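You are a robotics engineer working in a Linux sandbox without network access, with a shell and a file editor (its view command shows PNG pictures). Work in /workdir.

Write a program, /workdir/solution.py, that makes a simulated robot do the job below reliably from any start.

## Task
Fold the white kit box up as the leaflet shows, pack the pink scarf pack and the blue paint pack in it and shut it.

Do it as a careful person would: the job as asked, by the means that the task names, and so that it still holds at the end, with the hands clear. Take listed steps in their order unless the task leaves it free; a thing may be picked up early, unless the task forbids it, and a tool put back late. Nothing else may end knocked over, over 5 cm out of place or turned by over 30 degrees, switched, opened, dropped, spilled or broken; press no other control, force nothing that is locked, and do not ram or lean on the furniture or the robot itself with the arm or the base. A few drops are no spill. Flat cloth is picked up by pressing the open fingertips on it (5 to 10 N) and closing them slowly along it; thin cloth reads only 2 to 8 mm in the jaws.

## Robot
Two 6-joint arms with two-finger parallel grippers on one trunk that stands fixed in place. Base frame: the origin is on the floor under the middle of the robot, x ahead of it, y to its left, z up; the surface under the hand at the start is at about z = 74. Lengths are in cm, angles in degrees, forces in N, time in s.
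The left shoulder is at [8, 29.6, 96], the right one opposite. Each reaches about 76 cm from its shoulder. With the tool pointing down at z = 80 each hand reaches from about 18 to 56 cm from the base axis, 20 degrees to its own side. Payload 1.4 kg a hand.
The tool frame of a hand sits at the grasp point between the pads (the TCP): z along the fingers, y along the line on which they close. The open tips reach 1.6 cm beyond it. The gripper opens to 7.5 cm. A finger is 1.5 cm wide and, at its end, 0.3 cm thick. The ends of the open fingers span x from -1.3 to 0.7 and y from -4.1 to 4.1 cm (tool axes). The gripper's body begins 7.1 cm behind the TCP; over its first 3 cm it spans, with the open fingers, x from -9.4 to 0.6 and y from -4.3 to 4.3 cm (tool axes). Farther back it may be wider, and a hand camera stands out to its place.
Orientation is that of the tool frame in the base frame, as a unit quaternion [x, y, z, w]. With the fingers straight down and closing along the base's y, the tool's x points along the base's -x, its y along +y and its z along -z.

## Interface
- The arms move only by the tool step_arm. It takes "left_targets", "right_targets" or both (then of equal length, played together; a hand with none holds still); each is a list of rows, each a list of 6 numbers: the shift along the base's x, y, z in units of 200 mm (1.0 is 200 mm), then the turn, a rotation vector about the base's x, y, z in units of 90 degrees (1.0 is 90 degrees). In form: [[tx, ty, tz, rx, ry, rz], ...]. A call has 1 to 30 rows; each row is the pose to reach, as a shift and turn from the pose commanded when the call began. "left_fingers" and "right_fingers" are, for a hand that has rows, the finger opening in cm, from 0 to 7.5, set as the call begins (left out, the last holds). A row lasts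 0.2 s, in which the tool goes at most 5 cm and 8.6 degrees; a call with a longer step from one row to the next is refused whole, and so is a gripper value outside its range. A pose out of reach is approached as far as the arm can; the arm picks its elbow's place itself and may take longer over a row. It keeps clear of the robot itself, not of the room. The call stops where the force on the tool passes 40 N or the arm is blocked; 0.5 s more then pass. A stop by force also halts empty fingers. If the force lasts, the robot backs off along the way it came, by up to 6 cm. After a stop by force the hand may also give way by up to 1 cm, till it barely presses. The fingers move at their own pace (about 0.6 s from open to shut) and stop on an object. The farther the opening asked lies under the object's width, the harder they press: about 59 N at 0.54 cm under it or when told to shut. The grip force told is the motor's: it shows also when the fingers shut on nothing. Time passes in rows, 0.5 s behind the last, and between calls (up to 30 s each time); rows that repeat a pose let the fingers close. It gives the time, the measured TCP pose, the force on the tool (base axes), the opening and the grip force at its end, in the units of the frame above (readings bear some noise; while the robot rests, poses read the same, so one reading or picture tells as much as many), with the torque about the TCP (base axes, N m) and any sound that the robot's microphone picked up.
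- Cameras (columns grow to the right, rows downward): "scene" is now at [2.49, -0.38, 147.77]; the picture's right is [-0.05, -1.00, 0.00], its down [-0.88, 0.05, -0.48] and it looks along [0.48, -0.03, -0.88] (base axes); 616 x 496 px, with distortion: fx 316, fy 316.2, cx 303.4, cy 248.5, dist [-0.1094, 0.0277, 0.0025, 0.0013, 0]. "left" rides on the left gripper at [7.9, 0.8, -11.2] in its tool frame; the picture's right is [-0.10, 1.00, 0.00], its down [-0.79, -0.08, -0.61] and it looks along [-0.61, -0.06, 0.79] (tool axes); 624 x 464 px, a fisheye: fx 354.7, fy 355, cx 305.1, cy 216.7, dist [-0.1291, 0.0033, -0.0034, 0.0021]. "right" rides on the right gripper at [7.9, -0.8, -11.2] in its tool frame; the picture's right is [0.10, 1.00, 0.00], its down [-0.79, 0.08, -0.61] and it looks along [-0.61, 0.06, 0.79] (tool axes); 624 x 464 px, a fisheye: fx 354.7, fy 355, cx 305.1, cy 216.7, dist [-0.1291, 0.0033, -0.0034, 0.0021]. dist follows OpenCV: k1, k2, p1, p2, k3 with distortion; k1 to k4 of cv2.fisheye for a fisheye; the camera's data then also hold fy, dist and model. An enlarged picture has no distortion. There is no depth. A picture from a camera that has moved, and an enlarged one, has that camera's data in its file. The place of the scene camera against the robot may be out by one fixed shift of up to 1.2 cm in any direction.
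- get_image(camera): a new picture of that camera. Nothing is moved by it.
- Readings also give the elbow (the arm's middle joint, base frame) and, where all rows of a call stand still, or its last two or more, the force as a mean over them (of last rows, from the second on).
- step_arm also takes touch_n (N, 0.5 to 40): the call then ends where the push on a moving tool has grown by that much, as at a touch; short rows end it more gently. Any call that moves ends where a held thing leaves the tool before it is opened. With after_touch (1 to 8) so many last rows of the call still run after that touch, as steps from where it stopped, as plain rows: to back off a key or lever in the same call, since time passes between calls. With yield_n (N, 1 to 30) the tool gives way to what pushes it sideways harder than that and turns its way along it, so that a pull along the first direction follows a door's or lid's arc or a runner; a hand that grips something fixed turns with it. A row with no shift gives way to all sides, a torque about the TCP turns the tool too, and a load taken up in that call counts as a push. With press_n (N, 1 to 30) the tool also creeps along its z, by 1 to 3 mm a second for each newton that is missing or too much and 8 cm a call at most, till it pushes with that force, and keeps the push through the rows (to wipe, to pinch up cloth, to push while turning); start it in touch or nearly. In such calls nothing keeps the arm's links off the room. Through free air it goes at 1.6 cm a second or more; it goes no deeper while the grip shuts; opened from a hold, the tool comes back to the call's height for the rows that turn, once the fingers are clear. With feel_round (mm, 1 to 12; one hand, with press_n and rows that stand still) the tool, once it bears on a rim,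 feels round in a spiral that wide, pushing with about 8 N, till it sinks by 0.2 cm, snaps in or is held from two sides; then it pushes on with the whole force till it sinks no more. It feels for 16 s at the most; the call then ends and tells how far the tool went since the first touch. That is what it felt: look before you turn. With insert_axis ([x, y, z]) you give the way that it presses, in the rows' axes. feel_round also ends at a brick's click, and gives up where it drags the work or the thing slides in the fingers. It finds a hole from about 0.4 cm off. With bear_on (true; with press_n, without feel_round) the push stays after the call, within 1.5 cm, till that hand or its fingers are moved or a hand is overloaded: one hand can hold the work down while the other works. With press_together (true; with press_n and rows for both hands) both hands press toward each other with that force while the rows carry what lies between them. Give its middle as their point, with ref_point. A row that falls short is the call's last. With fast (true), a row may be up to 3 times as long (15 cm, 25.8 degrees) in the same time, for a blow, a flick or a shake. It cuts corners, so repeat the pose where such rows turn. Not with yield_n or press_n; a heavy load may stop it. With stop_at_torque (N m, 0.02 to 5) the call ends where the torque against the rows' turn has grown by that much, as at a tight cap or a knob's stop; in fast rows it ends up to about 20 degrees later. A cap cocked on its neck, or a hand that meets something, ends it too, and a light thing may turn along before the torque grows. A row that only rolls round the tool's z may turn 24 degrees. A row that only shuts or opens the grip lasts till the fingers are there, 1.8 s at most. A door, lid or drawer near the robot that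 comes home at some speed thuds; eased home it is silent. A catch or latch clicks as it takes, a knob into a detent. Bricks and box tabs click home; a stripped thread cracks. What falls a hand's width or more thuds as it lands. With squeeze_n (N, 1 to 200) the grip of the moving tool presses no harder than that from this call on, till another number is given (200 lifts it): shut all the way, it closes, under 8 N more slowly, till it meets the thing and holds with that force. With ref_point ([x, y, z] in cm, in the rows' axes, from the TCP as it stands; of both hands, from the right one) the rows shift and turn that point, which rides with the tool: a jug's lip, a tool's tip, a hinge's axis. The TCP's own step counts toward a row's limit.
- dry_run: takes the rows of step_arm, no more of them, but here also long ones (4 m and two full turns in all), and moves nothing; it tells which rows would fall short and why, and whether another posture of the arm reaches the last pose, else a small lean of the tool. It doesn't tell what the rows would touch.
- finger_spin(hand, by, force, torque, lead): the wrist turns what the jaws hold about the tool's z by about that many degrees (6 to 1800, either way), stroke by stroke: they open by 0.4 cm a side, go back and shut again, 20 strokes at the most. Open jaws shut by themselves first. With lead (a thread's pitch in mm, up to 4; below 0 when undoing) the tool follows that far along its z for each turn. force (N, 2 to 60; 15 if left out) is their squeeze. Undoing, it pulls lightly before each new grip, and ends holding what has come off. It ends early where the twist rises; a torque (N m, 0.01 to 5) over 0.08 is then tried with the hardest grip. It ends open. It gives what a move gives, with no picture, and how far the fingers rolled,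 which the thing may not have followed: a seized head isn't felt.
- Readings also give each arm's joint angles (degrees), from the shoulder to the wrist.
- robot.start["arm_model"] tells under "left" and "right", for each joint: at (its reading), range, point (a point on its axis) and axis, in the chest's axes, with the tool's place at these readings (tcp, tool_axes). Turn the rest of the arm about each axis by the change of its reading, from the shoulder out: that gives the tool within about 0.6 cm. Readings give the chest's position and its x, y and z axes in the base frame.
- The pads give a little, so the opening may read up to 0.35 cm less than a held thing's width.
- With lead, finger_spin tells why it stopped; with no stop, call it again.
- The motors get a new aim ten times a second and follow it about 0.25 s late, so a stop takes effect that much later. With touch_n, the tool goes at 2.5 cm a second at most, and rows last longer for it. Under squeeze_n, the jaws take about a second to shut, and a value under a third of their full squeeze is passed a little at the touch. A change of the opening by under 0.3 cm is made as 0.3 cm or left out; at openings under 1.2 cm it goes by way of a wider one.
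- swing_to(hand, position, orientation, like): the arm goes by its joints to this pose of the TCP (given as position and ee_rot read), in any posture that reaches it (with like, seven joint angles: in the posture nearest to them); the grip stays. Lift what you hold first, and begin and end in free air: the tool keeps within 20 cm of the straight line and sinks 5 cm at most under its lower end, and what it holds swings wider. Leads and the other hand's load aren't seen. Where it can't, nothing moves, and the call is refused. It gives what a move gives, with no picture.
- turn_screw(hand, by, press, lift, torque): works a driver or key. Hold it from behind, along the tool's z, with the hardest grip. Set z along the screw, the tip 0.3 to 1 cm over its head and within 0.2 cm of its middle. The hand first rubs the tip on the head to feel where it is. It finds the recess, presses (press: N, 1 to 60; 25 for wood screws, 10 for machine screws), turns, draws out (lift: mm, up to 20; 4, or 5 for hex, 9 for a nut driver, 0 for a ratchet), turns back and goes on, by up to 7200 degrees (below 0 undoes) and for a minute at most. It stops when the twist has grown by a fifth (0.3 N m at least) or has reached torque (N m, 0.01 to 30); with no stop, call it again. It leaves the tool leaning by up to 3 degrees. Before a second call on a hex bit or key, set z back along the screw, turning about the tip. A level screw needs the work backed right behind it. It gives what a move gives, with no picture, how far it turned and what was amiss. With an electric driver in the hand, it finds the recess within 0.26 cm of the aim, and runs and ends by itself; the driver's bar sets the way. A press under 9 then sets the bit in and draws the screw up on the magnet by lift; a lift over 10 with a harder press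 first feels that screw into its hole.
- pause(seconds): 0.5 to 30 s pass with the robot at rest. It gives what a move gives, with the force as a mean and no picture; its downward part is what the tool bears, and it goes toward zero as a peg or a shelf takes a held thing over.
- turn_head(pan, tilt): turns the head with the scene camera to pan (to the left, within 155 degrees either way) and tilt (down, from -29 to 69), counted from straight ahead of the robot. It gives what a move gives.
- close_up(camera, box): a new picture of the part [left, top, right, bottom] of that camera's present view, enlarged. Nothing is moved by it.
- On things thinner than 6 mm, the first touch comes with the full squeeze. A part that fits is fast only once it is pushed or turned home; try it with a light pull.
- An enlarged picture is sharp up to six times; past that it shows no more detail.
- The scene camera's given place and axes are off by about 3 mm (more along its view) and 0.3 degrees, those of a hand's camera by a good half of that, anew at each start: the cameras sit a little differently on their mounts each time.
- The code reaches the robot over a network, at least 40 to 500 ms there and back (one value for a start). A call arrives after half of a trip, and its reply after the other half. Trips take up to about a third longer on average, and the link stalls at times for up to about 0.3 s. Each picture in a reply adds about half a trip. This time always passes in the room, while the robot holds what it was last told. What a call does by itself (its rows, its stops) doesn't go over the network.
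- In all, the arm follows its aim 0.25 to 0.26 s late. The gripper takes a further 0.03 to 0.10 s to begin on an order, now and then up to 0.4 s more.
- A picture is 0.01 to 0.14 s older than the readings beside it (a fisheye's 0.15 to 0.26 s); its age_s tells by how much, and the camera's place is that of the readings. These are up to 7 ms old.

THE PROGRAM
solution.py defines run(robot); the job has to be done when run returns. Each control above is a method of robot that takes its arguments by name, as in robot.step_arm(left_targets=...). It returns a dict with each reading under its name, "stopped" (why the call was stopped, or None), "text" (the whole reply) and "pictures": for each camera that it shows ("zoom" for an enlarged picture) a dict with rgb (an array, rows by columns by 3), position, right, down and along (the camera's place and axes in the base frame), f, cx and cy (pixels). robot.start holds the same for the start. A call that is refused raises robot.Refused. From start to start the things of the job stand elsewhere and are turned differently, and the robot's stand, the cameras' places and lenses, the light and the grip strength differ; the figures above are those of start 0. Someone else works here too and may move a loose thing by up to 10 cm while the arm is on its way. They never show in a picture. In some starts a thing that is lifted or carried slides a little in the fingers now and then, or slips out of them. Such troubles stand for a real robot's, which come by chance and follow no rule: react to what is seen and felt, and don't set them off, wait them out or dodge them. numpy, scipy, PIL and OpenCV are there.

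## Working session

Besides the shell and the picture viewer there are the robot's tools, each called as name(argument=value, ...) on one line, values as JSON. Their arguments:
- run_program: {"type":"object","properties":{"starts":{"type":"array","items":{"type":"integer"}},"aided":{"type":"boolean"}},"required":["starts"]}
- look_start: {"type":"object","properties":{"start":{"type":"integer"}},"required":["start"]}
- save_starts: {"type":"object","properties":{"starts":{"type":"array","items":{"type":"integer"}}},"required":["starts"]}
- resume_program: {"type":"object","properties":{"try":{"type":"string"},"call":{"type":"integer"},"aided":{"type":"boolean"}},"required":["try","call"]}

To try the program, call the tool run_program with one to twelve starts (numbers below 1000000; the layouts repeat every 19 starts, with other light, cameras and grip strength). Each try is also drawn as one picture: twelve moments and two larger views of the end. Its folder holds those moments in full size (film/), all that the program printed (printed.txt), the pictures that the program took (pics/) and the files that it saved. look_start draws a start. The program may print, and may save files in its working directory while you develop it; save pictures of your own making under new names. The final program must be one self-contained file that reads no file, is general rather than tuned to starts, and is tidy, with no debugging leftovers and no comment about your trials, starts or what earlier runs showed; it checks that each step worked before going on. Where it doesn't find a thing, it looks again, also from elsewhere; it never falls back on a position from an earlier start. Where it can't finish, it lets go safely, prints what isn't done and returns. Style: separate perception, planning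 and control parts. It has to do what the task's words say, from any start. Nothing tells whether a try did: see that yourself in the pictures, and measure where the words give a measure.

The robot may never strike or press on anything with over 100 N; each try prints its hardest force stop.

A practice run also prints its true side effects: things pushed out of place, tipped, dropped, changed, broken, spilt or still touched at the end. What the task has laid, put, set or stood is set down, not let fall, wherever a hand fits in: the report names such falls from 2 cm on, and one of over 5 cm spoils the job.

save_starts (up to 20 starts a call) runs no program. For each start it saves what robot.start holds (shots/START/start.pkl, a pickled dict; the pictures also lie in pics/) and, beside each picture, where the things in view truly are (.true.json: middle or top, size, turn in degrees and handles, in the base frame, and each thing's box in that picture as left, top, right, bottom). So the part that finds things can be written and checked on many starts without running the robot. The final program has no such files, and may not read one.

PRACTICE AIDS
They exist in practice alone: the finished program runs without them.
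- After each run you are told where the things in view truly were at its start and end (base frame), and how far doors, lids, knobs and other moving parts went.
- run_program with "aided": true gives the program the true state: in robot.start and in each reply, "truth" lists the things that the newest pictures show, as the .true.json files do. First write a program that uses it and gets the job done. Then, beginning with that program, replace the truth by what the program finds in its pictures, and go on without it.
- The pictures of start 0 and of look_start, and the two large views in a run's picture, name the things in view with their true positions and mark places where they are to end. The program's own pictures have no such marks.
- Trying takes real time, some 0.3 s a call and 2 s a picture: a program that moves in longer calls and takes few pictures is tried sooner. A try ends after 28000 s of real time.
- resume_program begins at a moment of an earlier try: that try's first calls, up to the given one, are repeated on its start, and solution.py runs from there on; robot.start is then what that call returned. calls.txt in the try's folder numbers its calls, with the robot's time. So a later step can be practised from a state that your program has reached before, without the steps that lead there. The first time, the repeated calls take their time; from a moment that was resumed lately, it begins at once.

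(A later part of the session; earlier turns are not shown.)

run_program(starts=[304,305,306,307,308,310,311,321,322,313])

```text
start 304: the program ran to its end; ended at 1512 s after 797 calls; force stops 0; side effects: none; picture: runs/115_start304/film.png
truly, at the start (base frame, cm): white kit box middle [36.8, -5.8, 74.1], turned 119.0 degrees; pink scarf pack middle [50.2, 21.8, 75.0], turned -4.0 degrees; white kit box inside top [36.6, -5.8, 74.3], turned 119.0 degrees; blue paint pack middle [67.1, 11.8, 74.9], turned 146.0 degrees; white kit box back wall middle [27.4, -10.9, 74.1], turned to -0.0 degrees (shut 90.0, open 0.0); white kit box left back ear middle [32.9, -20.7, 74.1], turned to 0.0 degrees (shut 90.0, open 0.0); white kit box left side middle [42.2, -15.6, 74.1], turned to 0.0 degrees (shut 90.0, open 0.0); white kit box right back ear middle [22.0, -1.1, 74.1], turned to 0.0 degrees (shut 90.0, open 0.0); white kit box right side middle [31.4, 4.1, 74.1], turned to 0.0 degrees (shut 90.0, open 0.0); white kit box lid middle [18.5, -15.9, 74.1], turned to 0.0 degrees (shut 90.0, open 0.0); white kit box front wall middle [46.2, -0.6, 74.1], turned to -0.0 degrees (shut 90.0, open 0.0); white kit box left lid wing middle [23.1, -24.9, 74.1], turned to 0.0 degrees (shut 90.0, open 0.0); white kit box left front ear middle [51.6, -10.4, 74.1], turned to -0.0 degrees (shut 90.0, open 0.0); white kit box wall top middle [48.7, 0.8, 74.1], turned to -0.0 degrees (shut 90.0, open 0.0); white kit box right lid wing middle [13.3, -7.1, 74.1], turned to 0.0 degrees (shut 90.0, open 0.0); white kit box right front ear middle [40.8, 9.2, 74.1], turned to -0.0 degrees (shut 90.0, open 0.0)
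truly, at the end (base frame, cm): white kit box middle [45.6, 3.3, 74.1], turned 151.0 degrees; pink scarf pack middle [42.0, 5.1, 75.3], turned 60.0 degrees; white kit box inside top [45.5, 3.1, 74.3], turned 151.0 degrees; blue paint pack middle [48.5, 1.0, 75.2], turned 59.0 degrees; kit box leaflet middle [54.7, -27.9, 87.3], turned -138.0 degrees; white kit box right front ear middle [44.4, 12.9, 76.7], turned to 89.6 degrees (shut 90.0, open 0.0); white kit box right side middle [38.0, 7.5, 76.7], turned to 89.7 degrees (shut 90.0, open 0.0); white kit box right lid wing middle [38.3, 6.8, 77.1], turned to 93.9 degrees (shut 90.0, open 0.0); white kit box wall top middle [49.4, 10.2, 79.3], turned to 84.9 degrees (shut 90.0, open 0.0); white kit box front wall middle [49.6, 10.5, 76.7], turned to 89.5 degrees (shut 90.0, open 0.0); white kit box inner wall middle [49.2, 9.8, 76.8], turned to 94.2 degrees (shut 90.0, open 0.0); white kit box lid flap middle [49.0, 9.4, 76.8], turned to 86.0 degrees (shut 90.0, open 0.0); white kit box back wall middle [41.6, -3.9, 76.7], turned to 87.6 degrees (shut 90.0, open 0.0); white kit box left back ear middle [46.9, -6.4, 76.7], turned to 89.5 degrees (shut 90.0, open 0.0); white kit box lid middle [45.3, 2.7, 79.1], turned to 93.8 degrees (shut 90.0, open 0.0); white kit box right back ear middle [36.8, -0.8, 76.7], turned to 89.5 degrees (shut 90.0, open 0.0)
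truly, parts that move: white kit box back wall turns from 90 (shut) to 0 (open) degrees: -0 at the start, -4.8 to 90.5 on the way, 87.6 at the end; white kit box left back ear turns from 90 (shut) to 0 (open) degrees: 0 at the start, -20.5 to 147.8 on the way, 89.5 at the end; white kit box left side turns from 90 (shut) to 0 (open) degrees: 0 at the start, 0 to 143.5 on the way, 89.1 at the end; white kit box right back ear turns from 90 (shut) to 0 (open) degrees: 0 at the start, -26.4 to 149.6 on the way, 89.5 at the end; white kit box right side turns from 90 (shut) to 0 (open) degrees: 0 at the start, 0 to 145.7 on the way, 89.7 at the end; white kit box lid turns from 90 (shut) to 0 (open) degrees: 0 at the start, -2.3 to 94.6 on the way, 93.8 at the end; white kit box front wall turns from 90 (shut) to 0 (open) degrees: -0 at the start, -11.4 to 90.6 on the way, 89.5 at the end; white kit box left lid wing turns from 90 (shut) to 0 (open) degrees: 0 at the start, 0 to 152.5 on the way, 90.6 at the end
lift the flap: out of reach; looking again
lift the flap: out of reach; looking again
lift the flap: out of reach; looking again
lift the flap: out of reach; looking again
lift the flap: out of reach; looking again
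fold the flap up: the right fingers read 0.00 cm; looking again
The box is folded, packed and shut.

start 305: the program ran to its end; ended at 884 s after 403 calls; force stops 0; side effects: none; picture: runs/115_start305/film.png
truly, at the start (base frame, cm): white kit box middle [34.0, -1.7, 74.1], turned 152.0 degrees; pink scarf pack middle [58.5, 13.2, 75.0], turned 55.0 degrees; white kit box inside top [34.0, -1.9, 74.3], turned 152.0 degrees; blue paint pack middle [66.4, -2.8, 74.9], turned -13.0 degrees; white kit box back wall middle [29.0, -11.2, 74.1], turned to -0.0 degrees (shut 90.0, open 0.0); white kit box right front ear middle [29.3, 13.1, 74.1], turned to -0.0 degrees (shut 90.0, open 0.0); white kit box inner wall middle [41.8, 12.8, 74.1], turned to -0.0 degrees (shut 90.0, open 0.0); white kit box left back ear middle [38.9, -16.4, 74.1], turned to 0.0 degrees (shut 90.0, open 0.0); white kit box wall top middle [40.5, 10.3, 74.1], turned to -0.0 degrees (shut 90.0, open 0.0); white kit box front wall middle [39.1, 7.7, 74.1], turned to -0.0 degrees (shut 90.0, open 0.0); white kit box lid middle [24.1, -20.1, 74.1], turned to 0.0 degrees (shut 90.0, open 0.0); white kit box left side middle [43.9, -7.0, 74.1], turned to 0.0 degrees (shut 90.0, open 0.0); white kit box right back ear middle [19.1, -5.8, 74.1], turned to 0.0 degrees (shut 90.0, open 0.0); white kit box left lid wing middle [32.9, -25.2, 74.1], turned to 0.0 degrees (shut 90.0, open 0.0); white kit box right side middle [24.2, 3.6, 74.1], turned to 0.0 degrees (shut 90.0, open 0.0); white kit box right lid wing middle [15.0, -15.6, 74.1], turned to 0.0 degrees (shut 90.0, open 0.0)
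truly, at the end (base frame, cm): white kit box middle [32.2, -3.0, 74.1], turned 144.0 degrees; pink scarf pack middle [58.5, 13.2, 75.0], turned 55.0 degrees; white kit box inside top [32.1, -3.2, 74.3], turned 144.0 degrees; blue paint pack middle [66.4, -2.8, 74.9], turned -13.0 degrees; white kit box left lid wing middle [28.1, -26.2, 74.2], turned to 0.2 degrees (shut 90.0, open 0.0); white kit box lid middle [20.0, -20.0, 74.1], turned to 0.0 degrees (shut 90.0, open 0.0); white kit box left side middle [39.6, -8.3, 76.7], turned to 80.4 degrees (shut 90.0, open 0.0); white kit box lid flap middle [14.3, -27.9, 74.2], turned to 0.5 degrees (shut 90.0, open 0.0); white kit box left front ear middle [42.1, 0.1, 77.1], turned to 81.0 degrees (shut 90.0, open 0.0); white kit box left back ear middle [32.7, -13.1, 77.1], turned to 88.0 degrees (shut 90.0, open 0.0); white kit box back wall middle [26.0, -11.7, 74.1], turned to -0.0 degrees (shut 90.0, open 0.0); kit box leaflet middle [51.0, -28.3, 87.3], turned -131.0 degrees; white kit box right back ear middle [22.8, -6.0, 76.8], turned to 87.9 degrees (shut 90.0, open 0.0); white kit box front wall middle [38.5, 5.7, 74.2], turned to 0.7 degrees (shut 90.0, open 0.0); white kit box wall top middle [40.2, 8.0, 74.3], turned to 15.4 degrees (shut 90.0, open 0.0); white kit box right front ear middle [32.1, 6.8, 76.8], turned to 88.6 degrees (shut 90.0, open 0.0)
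truly, parts that move: white kit box back wall turns from 90 (shut) to 0 (open) degrees: -0 at the start, -5.3 to 2 on the way, -0 at the end; white kit box right front ear turns from 90 (shut) to 0 (open) degrees: -0 at the start, -27.9 to 149.4 on the way, 88.6 at the end; white kit box inner wall turns from 90 (shut) to 0 (open) degrees: -0 at the start, -0 to 17.2 on the way, 2.7 at the end; white kit box left back ear turns from 90 (shut) to 0 (open) degrees: 0 at the start, -25.1 to 149.3 on the way, 88 at the end; white kit box wall top turns from 90 (shut) to 0 (open) degrees: -0 at the start, -0.4 to 41.5 on the way, 15.4 at the end; white kit box front wall turns from 90 (shut) to 0 (open) degrees: -0 at the start, -0.6 to 1.5 on the way, 0.7 at the end; white kit box lid turns from 90 (shut) to 0 (open) degrees: 0 at the start, -0.3 to 3.5 on the way, 0 at the end; white kit box left side turns from 90 (shut) to 0 (open) degrees: 0 at the start, 0 to 145.2 on the way, 80.4 at the end
crease the left front ear: out of reach; looking again
Stopped: the hands could not be drawn back. Not done: folding the box up, packing the pink scarf pack, packing the blue paint pack, shutting the box.

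start 306: the program ran to its end; ended at 1530 s after 772 calls; force stops 0; side effects: none; picture: runs/115_start306/film.png
truly, at the start (base frame, cm): white kit box middle [30.8, -15.2, 74.1], turned 140.0 degrees; pink scarf pack middle [40.7, 10.3, 75.0], turned 8.0 degrees; white kit box inside top [30.7, -15.3, 74.3], turned 140.0 degrees; blue paint pack middle [58.4, 0.1, 74.9], turned 98.0 degrees; kit box leaflet middle [47.5, -31.2, 87.3], turned -130.0 degrees; white kit box right front ear middle [29.1, 0.3, 74.1], turned to -0.0 degrees (shut 90.0, open 0.0); white kit box left back ear middle [32.5, -30.5, 74.1], turned to 0.0 degrees (shut 90.0, open 0.0); white kit box left side middle [39.4, -22.3, 74.1], turned to -0.0 degrees (shut 90.0, open 0.0); white kit box back wall middle [23.9, -23.4, 74.1], turned to 0.0 degrees (shut 90.0, open 0.0); white kit box inner wall middle [41.3, -2.5, 74.1], turned to 0.0 degrees (shut 90.0, open 0.0); white kit box wall top middle [39.5, -4.7, 74.1], turned to -0.0 degrees (shut 90.0, open 0.0); white kit box front wall middle [37.6, -6.9, 74.1], turned to -0.0 degrees (shut 90.0, open 0.0); white kit box left lid wing middle [25.0, -38.0, 74.1], turned to 0.0 degrees (shut 90.0, open 0.0); white kit box lid middle [17.4, -31.2, 74.1], turned to 0.0 degrees (shut 90.0, open 0.0); white kit box left front ear middle [46.3, -14.1, 74.2], turned to -0.0 degrees (shut 90.0, open 0.0); white kit box right side middle [22.2, -8.0, 74.1], turned to -0.0 degrees (shut 90.0, open 0.0)
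truly, at the end (base frame, cm): white kit box middle [43.1, 5.7, 74.1], turned 156.0 degrees; pink scarf pack middle [40.0, 6.8, 75.3], turned -113.0 degrees; white kit box inside top [43.0, 5.5, 74.3], turned 156.0 degrees; blue paint pack middle [46.8, 3.7, 75.2], turned 67.0 degrees; kit box leaflet middle [49.3, -32.7, 87.3], turned -130.0 degrees; white kit box right front ear middle [41.1, 15.2, 76.7], turned to 89.6 degrees (shut 90.0, open 0.0); white kit box wall top middle [46.3, 12.8, 79.3], turned to 82.9 degrees (shut 90.0, open 0.0); white kit box right side middle [35.2, 9.2, 76.7], turned to 89.7 degrees (shut 90.0, open 0.0); white kit box right lid wing middle [35.4, 8.6, 76.9], turned to 89.3 degrees (shut 90.0, open 0.0); white kit box front wall middle [46.4, 13.1, 76.7], turned to 89.5 degrees (shut 90.0, open 0.0); white kit box inner wall middle [46.1, 12.5, 76.8], turned to 96.2 degrees (shut 90.0, open 0.0); white kit box lid flap middle [46.0, 12.1, 76.5], turned to 85.0 degrees (shut 90.0, open 0.0); white kit box lid middle [42.8, 5.0, 78.9], turned to 94.7 degrees (shut 90.0, open 0.0); white kit box back wall middle [39.7, -1.9, 76.7], turned to 87.7 degrees (shut 90.0, open 0.0); white kit box right back ear middle [34.6, 0.9, 76.7], turned to 89.5 degrees (shut 90.0, open 0.0)
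truly, parts that move: white kit box right front ear turns from 90 (shut) to 0 (open) degrees: -0 at the start, -23.4 to 148.9 on the way, 89.6 at the end; white kit box left back ear turns from 90 (shut) to 0 (open) degrees: 0 at the start, -27.9 to 149.8 on the way, 87.7 at the end; white kit box left side turns from 90 (shut) to 0 (open) degrees: -0 at the start, -0 to 146.9 on the way, 89.7 at the end; white kit box back wall turns from 90 (shut) to 0 (open) degrees: 0 at the start, -5 to 90.5 on the way, 87.7 at the end; white kit box inner wall turns from 90 (shut) to 0 (open) degrees: 0 at the start, -0.1 to 108.7 on the way, 96.2 at the end; white kit box wall top turns from 90 (shut) to 0 (open) degrees: -0 at the start, -0.1 to 97.4 on the way, 82.9 at the end; white kit box front wall turns from 90 (shut) to 0 (open) degrees: -0 at the start, -0.5 to 90.5 on the way, 89.5 at the end; white kit box left lid wing turns from 90 (shut) to 0 (open) degrees: 0 at the start, 0 to 156.2 on the way, 92.5 at the end
lift the right side: out of reach; looking again
lift the flap: out of reach; looking again
fold the left wing up: the right fingers read 0.00 cm; looking again
The box is folded, packed and shut.

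start 307: the program ran to its end; ended at 1350 s after 731 calls; force stops 0; side effects: none; picture: runs/115_start307/film.png
truly, at the start (base frame, cm): white kit box middle [37.0, -15.9, 74.1], turned 117.0 degrees; pink scarf pack middle [47.4, 8.2, 75.0], turned -151.0 degrees; white kit box inside top [36.9, -16.0, 74.3], turned 117.0 degrees; blue paint pack middle [64.7, 6.3, 74.9], turned -66.0 degrees; white kit box back wall middle [27.5, -20.8, 74.1], turned to -0.0 degrees (shut 90.0, open 0.0); white kit box left side middle [42.2, -25.9, 74.1], turned to 0.0 degrees (shut 90.0, open 0.0); white kit box left back ear middle [32.7, -30.8, 74.1], turned to 0.0 degrees (shut 90.0, open 0.0); white kit box right side middle [31.9, -6.0, 74.1], turned to 0.0 degrees (shut 90.0, open 0.0); white kit box front wall middle [46.5, -11.0, 74.1], turned to -0.0 degrees (shut 90.0, open 0.0); white kit box right back ear middle [22.4, -10.9, 74.1], turned to 0.0 degrees (shut 90.0, open 0.0); white kit box wall top middle [49.1, -9.7, 74.1], turned to -0.0 degrees (shut 90.0, open 0.0); white kit box left front ear middle [51.7, -20.9, 74.1], turned to -0.0 degrees (shut 90.0, open 0.0); white kit box lid middle [18.4, -25.5, 74.1], turned to 0.0 degrees (shut 90.0, open 0.0); white kit box right front ear middle [41.4, -1.0, 74.1], turned to -0.0 degrees (shut 90.0, open 0.0); white kit box inner wall middle [51.6, -8.4, 74.1], turned to -0.0 degrees (shut 90.0, open 0.0); white kit box left lid wing middle [22.8, -34.7, 74.1], turned to 0.0 degrees (shut 90.0, open 0.0)
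truly, at the end (base frame, cm): white kit box middle [43.9, -1.8, 74.1], turned 155.0 degrees; white kit box inside top [43.8, -1.9, 74.3], turned 155.0 degrees; blue paint pack middle [47.7, -3.7, 75.2], turned 63.0 degrees; kit box leaflet middle [46.4, -44.2, 87.3], turned -140.0 degrees; white kit box back wall middle [40.4, -9.2, 76.7], turned to 87.7 degrees (shut 90.0, open 0.0); white kit box left back ear middle [45.8, -11.3, 76.7], turned to 89.6 degrees (shut 90.0, open 0.0); white kit box right front ear middle [42.1, 7.8, 76.7], turned to 89.6 degrees (shut 90.0, open 0.0); white kit box right back ear middle [35.3, -6.4, 76.7], turned to 89.6 degrees (shut 90.0, open 0.0); white kit box wall top middle [47.3, 5.3, 79.3], turned to 83.2 degrees (shut 90.0, open 0.0); white kit box right side middle [36.1, 1.9, 76.7], turned to 89.7 degrees (shut 90.0, open 0.0); white kit box right lid wing middle [36.4, 1.3, 76.9], turned to 91.7 degrees (shut 90.0, open 0.0); white kit box front wall middle [47.4, 5.6, 76.7], turned to 89.5 degrees (shut 90.0, open 0.0); white kit box inner wall middle [47.1, 5.0, 76.8], turned to 96.2 degrees (shut 90.0, open 0.0); white kit box lid flap middle [46.9, 4.6, 76.5], turned to 84.6 degrees (shut 90.0, open 0.0); white kit box lid middle [43.6, -2.4, 78.9], turned to 94.8 degrees (shut 90.0, open 0.0)
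truly, parts that move: white kit box back wall turns from 90 (shut) to 0 (open) degrees: -0 at the start, -2.7 to 90.5 on the way, 87.7 at the end; white kit box left side turns from 90 (shut) to 0 (open) degrees: 0 at the start, 0 to 145 on the way, 89.7 at the end; white kit box left back ear turns from 90 (shut) to 0 (open) degrees: 0 at the start, -24.5 to 147.6 on the way, 89.6 at the end; white kit box right side turns from 90 (shut) to 0 (open) degrees: 0 at the start, 0 to 145.5 on the way, 89.7 at the end; white kit box front wall turns from 90 (shut) to 0 (open) degrees: -0 at the start, -10 to 90.6 on the way, 89.5 at the end; white kit box right back ear turns from 90 (shut) to 0 (open) degrees: 0 at the start, -25.8 to 148 on the way, 89.6 at the end; white kit box wall top turns from 90 (shut) to 0 (open) degrees: -0 at the start, -0.4 to 98.5 on the way, 83.2 at the end; white kit box left front ear turns from 90 (shut) to 0 (open) degrees: -0 at the start, -24.5 to 148.9 on the way, 89.6 at the end
The box is folded, packed and shut.

start 308: the program ran to its end; ended at 1697 s after 822 calls; force stops 0; side effects: none; picture: runs/115_start308/film.png
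truly, at the start (base frame, cm): white kit box middle [38.9, -6.0, 74.1], turned 109.0 degrees; pink scarf pack middle [56.4, 13.8, 75.0], turned -49.0 degrees; white kit box inside top [38.8, -6.0, 74.3], turned 109.0 degrees; blue paint pack middle [70.2, 9.5, 74.9], turned 57.0 degrees; white kit box back wall middle [28.8, -9.5, 74.1], turned to -0.0 degrees (shut 90.0, open 0.0); white kit box left back ear middle [32.5, -20.0, 74.1], turned to 0.0 degrees (shut 90.0, open 0.0); white kit box lid middle [19.2, -12.8, 74.1], turned to -0.0 degrees (shut 90.0, open 0.0); white kit box left lid wing middle [22.2, -22.5, 74.1], turned to 0.0 degrees (shut 90.0, open 0.0); white kit box left side middle [42.6, -16.6, 74.1], turned to -0.0 degrees (shut 90.0, open 0.0); white kit box right back ear middle [25.2, 1.1, 74.1], turned to 0.0 degrees (shut 90.0, open 0.0); white kit box right lid wing middle [15.5, -3.3, 74.1], turned to 0.0 degrees (shut 90.0, open 0.0); white kit box right side middle [35.2, 4.6, 74.1], turned to 0.0 degrees (shut 90.0, open 0.0); white kit box front wall middle [49.1, -2.4, 74.1], turned to -0.0 degrees (shut 90.0, open 0.0); white kit box left front ear middle [52.7, -13.0, 74.1], turned to -0.0 degrees (shut 90.0, open 0.0); kit box leaflet middle [47.5, -39.6, 87.3], turned -144.0 degrees; white kit box wall top middle [51.8, -1.5, 74.1], turned to -0.0 degrees (shut 90.0, open 0.0)
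truly, at the end (base frame, cm): white kit box middle [45.9, -1.3, 74.1], turned 154.0 degrees; pink scarf pack middle [42.4, -0.4, 75.3], turned -115.0 degrees; white kit box inside top [45.8, -1.5, 74.3], turned 154.0 degrees; blue paint pack middle [49.1, -3.9, 75.2], turned -116.0 degrees; kit box leaflet middle [47.5, -39.6, 87.3], turned -144.0 degrees; white kit box back wall middle [42.3, -8.8, 76.7], turned to 87.7 degrees (shut 90.0, open 0.0); white kit box right front ear middle [44.1, 8.2, 76.7], turned to 89.6 degrees (shut 90.0, open 0.0); white kit box right back ear middle [37.2, -5.9, 76.7], turned to 89.5 degrees (shut 90.0, open 0.0); white kit box right side middle [38.1, 2.4, 76.7], turned to 89.7 degrees (shut 90.0, open 0.0); white kit box wall top middle [49.3, 5.8, 79.3], turned to 86.3 degrees (shut 90.0, open 0.0); white kit box right lid wing middle [38.3, 1.8, 77.0], turned to 91.7 degrees (shut 90.0, open 0.0); white kit box front wall middle [49.4, 6.1, 76.7], turned to 89.4 degrees (shut 90.0, open 0.0); white kit box inner wall middle [49.1, 5.4, 76.8], turned to 92.8 degrees (shut 90.0, open 0.0); white kit box lid flap middle [48.9, 5.0, 76.6], turned to 85.3 degrees (shut 90.0, open 0.0)
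truly, parts that move: white kit box back wall turns from 90 (shut) to 0 (open) degrees: -0 at the start, -11.2 to 90.5 on the way, 87.7 at the end; white kit box left back ear turns from 90 (shut) to 0 (open) degrees: 0 at the start, -24.2 to 149.5 on the way, 89.5 at the end; white kit box lid turns from 90 (shut) to 0 (open) degrees: -0 at the start, -0.9 to 94.5 on the way, 94.4 at the end; white kit box left lid wing turns from 90 (shut) to 0 (open) degrees: 0 at the start, 0 to 151.8 on the way, 90.1 at the end; white kit box left side turns from 90 (shut) to 0 (open) degrees: -0 at the start, -0 to 144.9 on the way, 89.1 at the end; white kit box right back ear turns from 90 (shut) to 0 (open) degrees: 0 at the start, -26.5 to 149.6 on the way, 89.5 at the end; white kit box right lid wing turns from 90 (shut) to 0 (open) degrees: 0 at the start, 0 to 154.7 on the way, 91.7 at the end; white kit box right side turns from 90 (shut) to 0 (open) degrees: 0 at the start, 0 to 145.7 on the way, 89.7 at the end
lift the wall top: stopped in row 4 (left hand): the arm was blocked (hand on something outside); the commanded pose is now the measured one; looking again
lift the flap: out of reach; looking again
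lift the flap: out of reach; looking again
lift the flap: out of reach; looking again
fold the flap up: the right fingers read 0.00 cm; looking again
lift the flap: out of reach; looking again
fold the left wing up: the right fingers read 0.00 cm; looking again
lift the flap: out of reach; looking again
lift the flap: out of reach; looking again
The box is folded, packed and shut.

start 310: the program ran to its end; ended at 1775 s after 952 calls; force stops 0; side effects: none; picture: runs/115_start310/film.png
truly, at the start (base frame, cm): white kit box middle [32.1, -19.9, 74.1], turned 111.0 degrees; pink scarf pack middle [49.9, 10.9, 75.0], turned 33.0 degrees; white kit box inside top [31.9, -20.0, 74.3], turned 111.0 degrees; blue paint pack middle [59.4, 4.5, 74.9], turned 163.0 degrees; white kit box left side middle [36.1, -30.4, 74.1], turned to -0.0 degrees (shut 90.0, open 0.0); white kit box back wall middle [22.0, -23.7, 74.1], turned to -0.0 degrees (shut 90.0, open 0.0); white kit box left back ear middle [26.1, -34.2, 74.1], turned to 0.0 degrees (shut 90.0, open 0.0); white kit box front wall middle [42.1, -16.1, 74.1], turned to -0.0 degrees (shut 90.0, open 0.0); white kit box right side middle [28.1, -9.4, 74.1], turned to 0.0 degrees (shut 90.0, open 0.0); white kit box left front ear middle [46.1, -26.6, 74.1], turned to -0.0 degrees (shut 90.0, open 0.0); white kit box wall top middle [44.8, -15.1, 74.1], turned to -0.0 degrees (shut 90.0, open 0.0); white kit box right back ear middle [18.1, -13.3, 74.1], turned to 0.0 degrees (shut 90.0, open 0.0); white kit box inner wall middle [47.5, -14.1, 74.1], turned to -0.0 degrees (shut 90.0, open 0.0); white kit box lid middle [12.5, -27.4, 74.1], turned to -0.0 degrees (shut 90.0,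 open 0.0); white kit box right front ear middle [38.1, -5.6, 74.1], turned to -0.0 degrees (shut 90.0, open 0.0); white kit box left lid wing middle [15.8, -37.0, 74.1], turned to 0.0 degrees (shut 90.0, open 0.0)
truly, at the end (base frame, cm): white kit box middle [40.4, -6.6, 74.1], turned 160.0 degrees; pink scarf pack middle [49.9, 10.9, 75.0], turned 33.0 degrees; white kit box inside top [40.4, -6.7, 74.3], turned 160.0 degrees; blue paint pack middle [59.4, 4.5, 74.9], turned 163.0 degrees; white kit box lid flap middle [30.0, -35.4, 74.2], turned to 0.0 degrees (shut 90.0, open 0.0); kit box leaflet middle [46.7, -49.0, 87.3], turned -144.0 degrees; white kit box lid middle [33.3, -26.3, 74.2], turned to -0.1 degrees (shut 90.0, open 0.0); white kit box right lid wing middle [23.7, -23.1, 74.2], turned to 0.1 degrees (shut 90.0, open 0.0); white kit box left lid wing middle [42.8, -30.0, 74.2], turned to 0.4 degrees (shut 90.0, open 0.0); white kit box back wall middle [36.8, -16.7, 74.2], turned to 0.1 degrees (shut 90.0, open 0.0); white kit box right back ear middle [32.1, -12.1, 76.9], turned to 86.8 degrees (shut 90.0, open 0.0); white kit box left back ear middle [43.4, -16.2, 76.9], turned to 85.9 degrees (shut 90.0, open 0.0); white kit box right side middle [32.1, -3.6, 76.7], turned to 86.4 degrees (shut 90.0, open 0.0); white kit box left side middle [48.7, -9.6, 76.7], turned to 85.7 degrees (shut 90.0, open 0.0); white kit box right front ear middle [37.6, 2.9, 76.9], turned to 87.7 degrees (shut 90.0, open 0.0); white kit box wall top middle [44.2, 4.0, 78.6], turned to 34.3 degrees (shut 90.0, open 0.0)
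truly, parts that move: white kit box left side turns from 90 (shut) to 0 (open) degrees: -0 at the start, -0 to 141.9 on the way, 85.7 at the end; white kit box back wall turns from 90 (shut) to 0 (open) degrees: -0 at the start, -7.6 to 3.6 on the way, 0.1 at the end; white kit box left back ear turns from 90 (shut) to 0 (open) degrees: 0 at the start, -18.2 to 147 on the way, 85.9 at the end; white kit box front wall turns from 90 (shut) to 0 (open) degrees: -0 at the start, -14.4 to 92.5 on the way, 53.1 at the end; white kit box right side turns from 90 (shut) to 0 (open) degrees: 0 at the start, 0 to 142.3 on the way, 86.4 at the end; white kit box left front ear turns from 90 (shut) to 0 (open) degrees: -0 at the start, -18.3 to 149.3 on the way, 88 at the end; white kit box wall top turns from 90 (shut) to 0 (open) degrees: -0 at the start, -0.1 to 60.4 on the way, 34.3 at the end; white kit box right back ear turns from 90 (shut) to 0 (open) degrees: 0 at the start, -19.5 to 148.1 on the way, 86.8 at the end
roll the front wall over: the left fingers read 0.00 cm; looking again
roll the front wall over: the left fingers read 0.00 cm; looking again
roll the front wall over: the tabs have not clicked; looking again
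roll the front wall over: the tabs have not clicked; looking again
roll the front wall over: the tabs have not clicked; looking again
roll the front wall over: the tabs have not clicked; looking again
roll the front wall over: the tabs have not clicked; looking again
roll the front wall over: the tabs have not clicked; looking again
roll the front wall over: the tabs have not clicked; looking again
roll the front wall over: the tabs have not clicked; looking again
roll the front wall over: the tabs have not clicked; looking again
roll the front wall over: the tabs have not clicked; looking again
Stopped: could not roll the front wall over. Not done: folding the box up, packing the pink scarf pack, packing the blue paint pack, shutting the box.

start 311: the program ran to its end; ended at 1479 s after 732 calls; force stops 0; side effects: none; picture: runs/115_start311/film.png
truly, at the start (base frame, cm): white kit box middle [36.0, -9.8, 74.1], turned 112.0 degrees; pink scarf pack middle [51.8, 14.3, 75.0], turned 13.0 degrees; white kit box inside top [35.9, -9.9, 74.3], turned 112.0 degrees; blue paint pack middle [72.9, 7.3, 74.9], turned -24.0 degrees; white kit box right front ear middle [41.8, 4.6, 74.1], turned to -0.0 degrees (shut 90.0, open 0.0); white kit box right side middle [31.8, 0.6, 74.1], turned to 0.0 degrees (shut 90.0, open 0.0); white kit box right back ear middle [21.9, -3.5, 74.1], turned to 0.0 degrees (shut 90.0, open 0.0); white kit box front wall middle [46.0, -5.8, 74.1], turned to -0.0 degrees (shut 90.0, open 0.0); white kit box wall top middle [48.6, -4.7, 74.1], turned to -0.0 degrees (shut 90.0, open 0.0); white kit box inner wall middle [51.3, -3.6, 74.1], turned to -0.0 degrees (shut 90.0, open 0.0); white kit box left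 lid wing middle [20.2, -27.3, 74.1], turned to 0.0 degrees (shut 90.0, open 0.0); white kit box left back ear middle [30.4, -24.2, 74.1], turned to 0.0 degrees (shut 90.0, open 0.0); white kit box back wall middle [26.1, -13.9, 74.1], turned to -0.0 degrees (shut 90.0, open 0.0); desk fan plug middle [28.9, -82.6, 88.0], turned -135.0 degrees; white kit box right lid wing middle [12.5, -8.4, 74.1], turned to 0.0 degrees (shut 90.0, open 0.0); white kit box left side middle [40.3, -20.2, 74.1], turned to -0.0 degrees (shut 90.0, open 0.0)
truly, at the end (base frame, cm): white kit box middle [44.2, -4.7, 74.1], turned 155.0 degrees; white kit box inside top [44.1, -4.9, 74.3], turned 155.0 degrees; blue paint pack middle [47.9, -6.1, 75.2], turned -114.0 degrees; white kit box back wall middle [40.7, -12.2, 76.7], turned to 87.7 degrees (shut 90.0, open 0.0); kit box leaflet middle [60.0, -30.3, 87.3], turned -129.0 degrees; white kit box right back ear middle [35.6, -9.4, 76.7], turned to 89.5 degrees (shut 90.0, open 0.0); white kit box left back ear middle [46.1, -14.3, 76.7], turned to 89.5 degrees (shut 90.0, open 0.0); white kit box lid middle [43.9, -5.4, 78.9], turned to 94.7 degrees (shut 90.0, open 0.0); white kit box right front ear middle [42.4, 4.8, 76.7], turned to 89.6 degrees (shut 90.0, open 0.0); white kit box right lid wing middle [36.7, -1.7, 76.9], turned to 92.1 degrees (shut 90.0, open 0.0); white kit box left lid wing middle [51.4, -8.6, 76.9], turned to 90.2 degrees (shut 90.0, open 0.0); white kit box right side middle [36.4, -1.1, 76.7], turned to 89.7 degrees (shut 90.0, open 0.0); white kit box left side middle [52.1, -8.4, 76.7], turned to 89.7 degrees (shut 90.0, open 0.0); white kit box wall top middle [47.6, 2.4, 79.3], turned to 86.7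 degrees (shut 90.0, open 0.0)
truly, parts that move: white kit box right front ear turns from 90 (shut) to 0 (open) degrees: -0 at the start, -21.8 to 149.7 on the way, 89.6 at the end; white kit box right side turns from 90 (shut) to 0 (open) degrees: 0 at the start, 0 to 142.5 on the way, 89.7 at the end; white kit box right back ear turns from 90 (shut) to 0 (open) degrees: 0 at the start, -21.8 to 147.3 on the way, 89.5 at the end; white kit box front wall turns from 90 (shut) to 0 (open) degrees: -0 at the start, -1.2 to 90.6 on the way, 89.4 at the end; white kit box wall top turns from 90 (shut) to 0 (open) degrees: -0 at the start, -0.1 to 98.4 on the way, 86.7 at the end; white kit box inner wall turns from 90 (shut) to 0 (open) degrees: -0 at the start, -0.3 to 108.4 on the way, 92.5 at the end; white kit box left lid wing turns from 90 (shut) to 0 (open) degrees: 0 at the start, 0 to 152.1 on the way, 90.2 at the end; white kit box left back ear turns from 90 (shut) to 0 (open) degrees: 0 at the start, -14.2 to 146.9 on the way, 89.5 at the end
The box is folded, packed and shut.

start 321: the program ran to its end; ended at 1267 s after 724 calls; force stops 1, the hardest at 40 N; side effects: none; picture: runs/115_start321/film.png
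truly, at the start (base frame, cm): white kit box middle [40.6, -11.1, 74.1], turned 134.0 degrees; pink scarf pack middle [56.7, 20.5, 75.0], turned -134.0 degrees; white kit box inside top [40.5, -11.2, 74.3], turned 134.0 degrees; blue paint pack middle [67.7, 12.8, 74.9], turned -138.0 degrees; white kit box back wall middle [32.9, -18.5, 74.1], turned to -0.0 degrees (shut 90.0, open 0.0); white kit box right back ear middle [25.2, -10.4, 74.1], turned to 0.0 degrees (shut 90.0, open 0.0); white kit box right side middle [32.9, -3.0, 74.1], turned to 0.0 degrees (shut 90.0, open 0.0); white kit box lid middle [25.6, -25.6, 74.1], turned to 0.0 degrees (shut 90.0, open 0.0); white kit box right lid wing middle [18.3, -18.5, 74.1], turned to 0.0 degrees (shut 90.0, open 0.0); white kit box left back ear middle [40.7, -26.6, 74.1], turned to 0.0 degrees (shut 90.0, open 0.0); white kit box left side middle [48.4, -19.2, 74.1], turned to 0.0 degrees (shut 90.0, open 0.0); white kit box left lid wing middle [32.4, -33.2, 74.1], turned to 0.0 degrees (shut 90.0, open 0.0); white kit box front wall middle [48.4, -3.6, 74.1], turned to -0.0 degrees (shut 90.0, open 0.0); white kit box right front ear middle [40.6, 4.4, 74.1], turned to -0.0 degrees (shut 90.0, open 0.0); white kit box lid flap middle [18.6, -32.4, 74.1], turned to 0.0 degrees (shut 90.0, open 0.0); white kit box wall top middle [50.4, -1.6, 74.1], turned to -0.0 degrees (shut 90.0, open 0.0)
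truly, at the end (base frame, cm): white kit box middle [43.0, 4.5, 74.1], turned 153.0 degrees; white kit box inside top [42.9, 4.4, 74.3], turned 153.0 degrees; blue paint pack middle [46.5, 2.7, 75.2], turned 62.0 degrees; kit box leaflet middle [54.7, -34.5, 87.3], turned -141.0 degrees; white kit box right front ear middle [41.5, 14.1, 76.7], turned to 89.6 degrees (shut 90.0, open 0.0); white kit box right side middle [35.3, 8.5, 76.7], turned to 89.7 degrees (shut 90.0, open 0.0); white kit box wall top middle [46.6, 11.5, 79.3], turned to 84.9 degrees (shut 90.0, open 0.0); white kit box right lid wing middle [35.6, 7.8, 76.9], turned to 92.0 degrees (shut 90.0, open 0.0); white kit box front wall middle [46.8, 11.8, 76.7], turned to 89.5 degrees (shut 90.0, open 0.0); white kit box inner wall middle [46.4, 11.1, 76.8], turned to 94.3 degrees (shut 90.0, open 0.0); white kit box lid flap middle [46.2, 10.7, 76.5], turned to 85.0 degrees (shut 90.0, open 0.0); white kit box lid middle [42.7, 3.9, 78.9], turned to 94.8 degrees (shut 90.0, open 0.0); white kit box back wall middle [39.2, -2.8, 76.7], turned to 87.7 degrees (shut 90.0, open 0.0); white kit box right back ear middle [34.2, 0.2, 76.7], turned to 89.6 degrees (shut 90.0, open 0.0)
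truly, parts that move: white kit box back wall turns from 90 (shut) to 0 (open) degrees: -0 at the start, -7.4 to 90.5 on the way, 87.7 at the end; white kit box right back ear turns from 90 (shut) to 0 (open) degrees: 0 at the start, -24.1 to 148.7 on the way, 89.6 at the end; white kit box right side turns from 90 (shut) to 0 (open) degrees: 0 at the start, 0 to 144.9 on the way, 89.7 at the end; white kit box lid turns from 90 (shut) to 0 (open) degrees: 0 at the start, -0.4 to 94.8 on the way, 94.8 at the end; white kit box right lid wing turns from 90 (shut) to 0 (open) degrees: 0 at the start, 0 to 155.5 on the way, 92 at the end; white kit box left back ear turns from 90 (shut) to 0 (open) degrees: 0 at the start, -20.4 to 146.2 on the way, 89.6 at the end; white kit box left side turns from 90 (shut) to 0 (open) degrees: 0 at the start, 0 to 142.6 on the way, 89.7 at the end; white kit box left lid wing turns from 90 (shut) to 0 (open) degrees: 0 at the start, 0 to 155.2 on the way, 91.9 at the end
roll the front wall over: the tabs have not clicked; looking again
The box is folded, packed and shut.

start 322: the program ran to its end; ended at 1231 s after 707 calls; force stops 1, the hardest at 40 N; side effects: none; picture: runs/115_start322/film.png
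truly, at the start (base frame, cm): white kit box middle [36.9, -14.7, 74.1], turned 117.0 degrees; pink scarf pack middle [48.3, 10.6, 75.0], turned 59.0 degrees; white kit box inside top [36.7, -14.8, 74.3], turned 117.0 degrees; blue paint pack middle [69.1, 6.1, 74.9], turned 4.0 degrees; white kit box back wall middle [27.3, -19.6, 74.1], turned to -0.0 degrees (shut 90.0, open 0.0); white kit box left side middle [41.9, -24.7, 74.1], turned to 0.0 degrees (shut 90.0, open 0.0); white kit box left back ear middle [32.4, -29.5, 74.1], turned to 0.0 degrees (shut 90.0, open 0.0); white kit box right side middle [31.8, -4.7, 74.1], turned to 0.0 degrees (shut 90.0, open 0.0); white kit box front wall middle [46.4, -9.8, 74.1], turned to -0.0 degrees (shut 90.0, open 0.0); white kit box right back ear middle [22.3, -9.6, 74.1], turned to 0.0 degrees (shut 90.0, open 0.0); white kit box wall top middle [49.0, -8.5, 74.1], turned to -0.0 degrees (shut 90.0, open 0.0); white kit box left front ear middle [51.5, -19.8, 74.1], turned to -0.0 degrees (shut 90.0, open 0.0); white kit box lid middle [18.2, -24.2, 74.1], turned to 0.0 degrees (shut 90.0, open 0.0); white kit box right front ear middle [41.3, 0.2, 74.1], turned to -0.0 degrees (shut 90.0, open 0.0); white kit box inner wall middle [51.5, -7.2, 74.1], turned to -0.0 degrees (shut 90.0, open 0.0); kit box leaflet middle [54.1, -36.0, 87.3], turned -138.0 degrees
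truly, at the end (base frame, cm): white kit box middle [43.2, 2.4, 74.1], turned 159.0 degrees; pink scarf pack middle [44.4, 5.1, 75.3], turned -21.0 degrees; white kit box inside top [43.2, 2.2, 74.3], turned 159.0 degrees; blue paint pack middle [42.4, -0.7, 75.2], turned -22.0 degrees; kit box leaflet middle [54.1, -36.1, 87.3], turned -138.0 degrees; white kit box right front ear middle [40.7, 11.8, 76.7], turned to 89.6 degrees (shut 90.0, open 0.0); white kit box wall top middle [46.0, 9.7, 79.3], turned to 85.6 degrees (shut 90.0, open 0.0); white kit box front wall middle [46.2, 10.0, 76.7], turned to 89.5 degrees (shut 90.0, open 0.0); white kit box right side middle [35.1, 5.5, 76.7], turned to 89.7 degrees (shut 90.0, open 0.0); white kit box inner wall middle [45.9, 9.4, 76.8], turned to 93.5 degrees (shut 90.0, open 0.0); white kit box right lid wing middle [35.5, 4.9, 76.9], turned to 91.7 degrees (shut 90.0, open 0.0); white kit box back wall middle [40.3, -5.3, 76.7], turned to 87.7 degrees (shut 90.0, open 0.0); white kit box lid flap middle [45.7, 8.9, 76.5], turned to 85.0 degrees (shut 90.0, open 0.0); white kit box right back ear middle [35.0, -2.9, 76.7], turned to 89.6 degrees (shut 90.0, open 0.0); white kit box lid middle [43.0, 1.7, 78.9], turned to 94.8 degrees (shut 90.0, open 0.0)
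truly, parts that move: white kit box back wall turns from 90 (shut) to 0 (open) degrees: -0 at the start, -8.6 to 90.5 on the way, 87.7 at the end; white kit box left side turns from 90 (shut) to 0 (open) degrees: 0 at the start, 0 to 144.7 on the way, 89.7 at the end; white kit box left back ear turns from 90 (shut) to 0 (open) degrees: 0 at the start, -23.7 to 147.4 on the way, 89.6 at the end; white kit box right side turns from 90 (shut) to 0 (open) degrees: 0 at the start, 0 to 144.1 on the way, 89.7 at the end; white kit box front wall turns from 90 (shut) to 0 (open) degrees: -0 at the start, -12.3 to 90.6 on the way, 89.5 at the end; white kit box right back ear turns from 90 (shut) to 0 (open) degrees: 0 at the start, -22 to 147.3 on the way, 89.6 at the end; white kit box wall top turns from 90 (shut) to 0 (open) degrees: -0 at the start, -0.4 to 98.3 on the way, 85.6 at the end; white kit box left front ear turns from 90 (shut) to 0 (open) degrees: -0 at the start, -23.7 to 149.5 on the way, 89.6 at the end
The box is folded, packed and shut.

start 313: the program ran to its end; ended at 1321 s after 721 calls; force stops 0; side effects: none; picture: runs/115_start313/film.png
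truly, at the start (base frame, cm): white kit box middle [29.9, -9.0, 74.1], turned 126.0 degrees; pink scarf pack middle [54.0, -4.5, 75.0], turned -121.0 degrees; white kit box inside top [29.8, -9.1, 74.3], turned 126.0 degrees; blue paint pack middle [65.8, 5.1, 74.9], turned -11.0 degrees; white kit box right front ear middle [32.0, 6.4, 74.1], turned to -0.0 degrees (shut 90.0, open 0.0); white kit box wall top middle [40.9, -1.0, 74.1], turned to -0.0 degrees (shut 90.0, open 0.0); white kit box right side middle [23.3, 0.0, 74.1], turned to -0.0 degrees (shut 90.0, open 0.0); white kit box front wall middle [38.6, -2.7, 74.1], turned to -0.0 degrees (shut 90.0, open 0.0); white kit box inner wall middle [43.2, 0.7, 74.1], turned to -0.0 degrees (shut 90.0, open 0.0); white kit box left side middle [36.5, -18.1, 74.1], turned to -0.0 degrees (shut 90.0, open 0.0); white kit box back wall middle [21.2, -15.4, 74.1], turned to -0.0 degrees (shut 90.0, open 0.0); white kit box left back ear middle [27.9, -24.4, 74.1], turned to 0.0 degrees (shut 90.0, open 0.0); white kit box right back ear middle [14.7, -6.3, 74.1], turned to 0.0 degrees (shut 90.0, open 0.0); white kit box left front ear middle [45.2, -11.7, 74.1], turned to -0.0 degrees (shut 90.0, open 0.0); white kit box lid middle [13.0, -21.4, 74.1], turned to 0.0 degrees (shut 90.0, open 0.0); white kit box left lid wing middle [18.8, -29.8, 74.1], turned to 0.0 degrees (shut 90.0, open 0.0)
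truly, at the end (base frame, cm): white kit box middle [43.7, -0.5, 74.1], turned 163.0 degrees; pink scarf pack middle [40.4, 0.1, 75.3], turned -107.0 degrees; white kit box inside top [43.6, -0.7, 74.3], turned 163.0 degrees; blue paint pack middle [47.5, -2.7, 75.2], turned -107.0 degrees; kit box leaflet middle [53.7, -37.6, 87.3], turned -139.0 degrees; white kit box right front ear middle [40.5, 8.7, 76.7], turned to 89.6 degrees (shut 90.0, open 0.0); white kit box back wall middle [41.3, -8.4, 76.7], turned to 87.7 degrees (shut 90.0, open 0.0); white kit box right back ear middle [35.9, -6.3, 76.7], turned to 89.5 degrees (shut 90.0, open 0.0); white kit box wall top middle [46.0, 7.0, 79.3], turned to 83.4 degrees (shut 90.0, open 0.0); white kit box left back ear middle [47.0, -9.7, 76.7], turned to 89.5 degrees (shut 90.0, open 0.0); white kit box front wall middle [46.1, 7.3, 76.7], turned to 89.5 degrees (shut 90.0, open 0.0); white kit box inner wall middle [45.9, 6.6, 76.8], turned to 95.8 degrees (shut 90.0, open 0.0); white kit box lid flap middle [45.7, 6.2, 76.5], turned to 85.2 degrees (shut 90.0, open 0.0); white kit box right side middle [35.4, 2.0, 76.7], turned to 89.7 degrees (shut 90.0, open 0.0); white kit box right lid wing middle [35.8, 1.4, 77.0], turned to 93.7 degrees (shut 90.0, open 0.0); white kit box lid middle [43.5, -1.2, 78.9], turned to 94.6 degrees (shut 90.0, open 0.0)
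truly, parts that move: white kit box right front ear turns from 90 (shut) to 0 (open) degrees: -0 at the start, -27.1 to 149.1 on the way, 89.6 at the end; white kit box wall top turns from 90 (shut) to 0 (open) degrees: -0 at the start, -0.3 to 98.4 on the way, 83.4 at the end; white kit box right side turns from 90 (shut) to 0 (open) degrees: -0 at the start, -0 to 146 on the way, 89.7 at the end; white kit box front wall turns from 90 (shut) to 0 (open) degrees: -0 at the start, -8.5 to 90.6 on the way, 89.5 at the end; white kit box inner wall turns from 90 (shut) to 0 (open) degrees: -0 at the start, -0 to 111 on the way, 95.8 at the end; white kit box left side turns from 90 (shut) to 0 (open) degrees: -0 at the start, -0 to 144.9 on the way, 89.7 at the end; white kit box back wall turns from 90 (shut) to 0 (open) degrees: -0 at the start, -5.1 to 90.5 on the way, 87.7 at the end; white kit box left back ear turns from 90 (shut) to 0 (open) degrees: 0 at the start, -24.2 to 149.2 on the way, 89.5 at the end
The box is folded, packed and shut.
```

```bash
cd /workdir; tail -32 runs/115_start305/calls.txt | cut -c1-330; ls runs/115_start305/ runs/115_start305/film
```

```text
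368 840.1 s step_arm
369 841.2 s swing_to
370 842.4 s step_arm
371 843.6 s swing_to
372 846.5 s step_arm
373 848.9 s step_arm
374 850.1 s swing_to
375 851.3 s step_arm
376 853.0 s step_arm
377 855.4 s step_arm
378 856.6 s step_arm
379 857.7 s swing_to
380 858.9 s step_arm
381 860.9 s step_arm
382 862.0 s swing_to
383 863.2 s step_arm
384 865.0 s step_arm
385 866.4 s step_arm
386 867.6 s swing_to
387 868.8 s step_arm
388 870.1 s step_arm
389 871.3 s swing_to
390 872.5 s step_arm
391 873.7 s step_arm
392 874.8 s swing_to
393 876.0 s step_arm
394 877.2 s step_arm
395 878.4 s step_arm
396 880.0 s step_arm
397 881.2 s step_arm
398 882.4 s step_arm
399 884.0 s step_arm
runs/115_start305/:
calls.txt
film
film.png
pics
printed.txt
solution.py

runs/115_start305/film:
00_0s.png
01_46s.png
02_90s.png
03_149s.png
04_195s.png
05_296s.png
06_389s.png
07_552s.png
08_614s.png
09_720s.png
10_795s.png
11_884s.png
```

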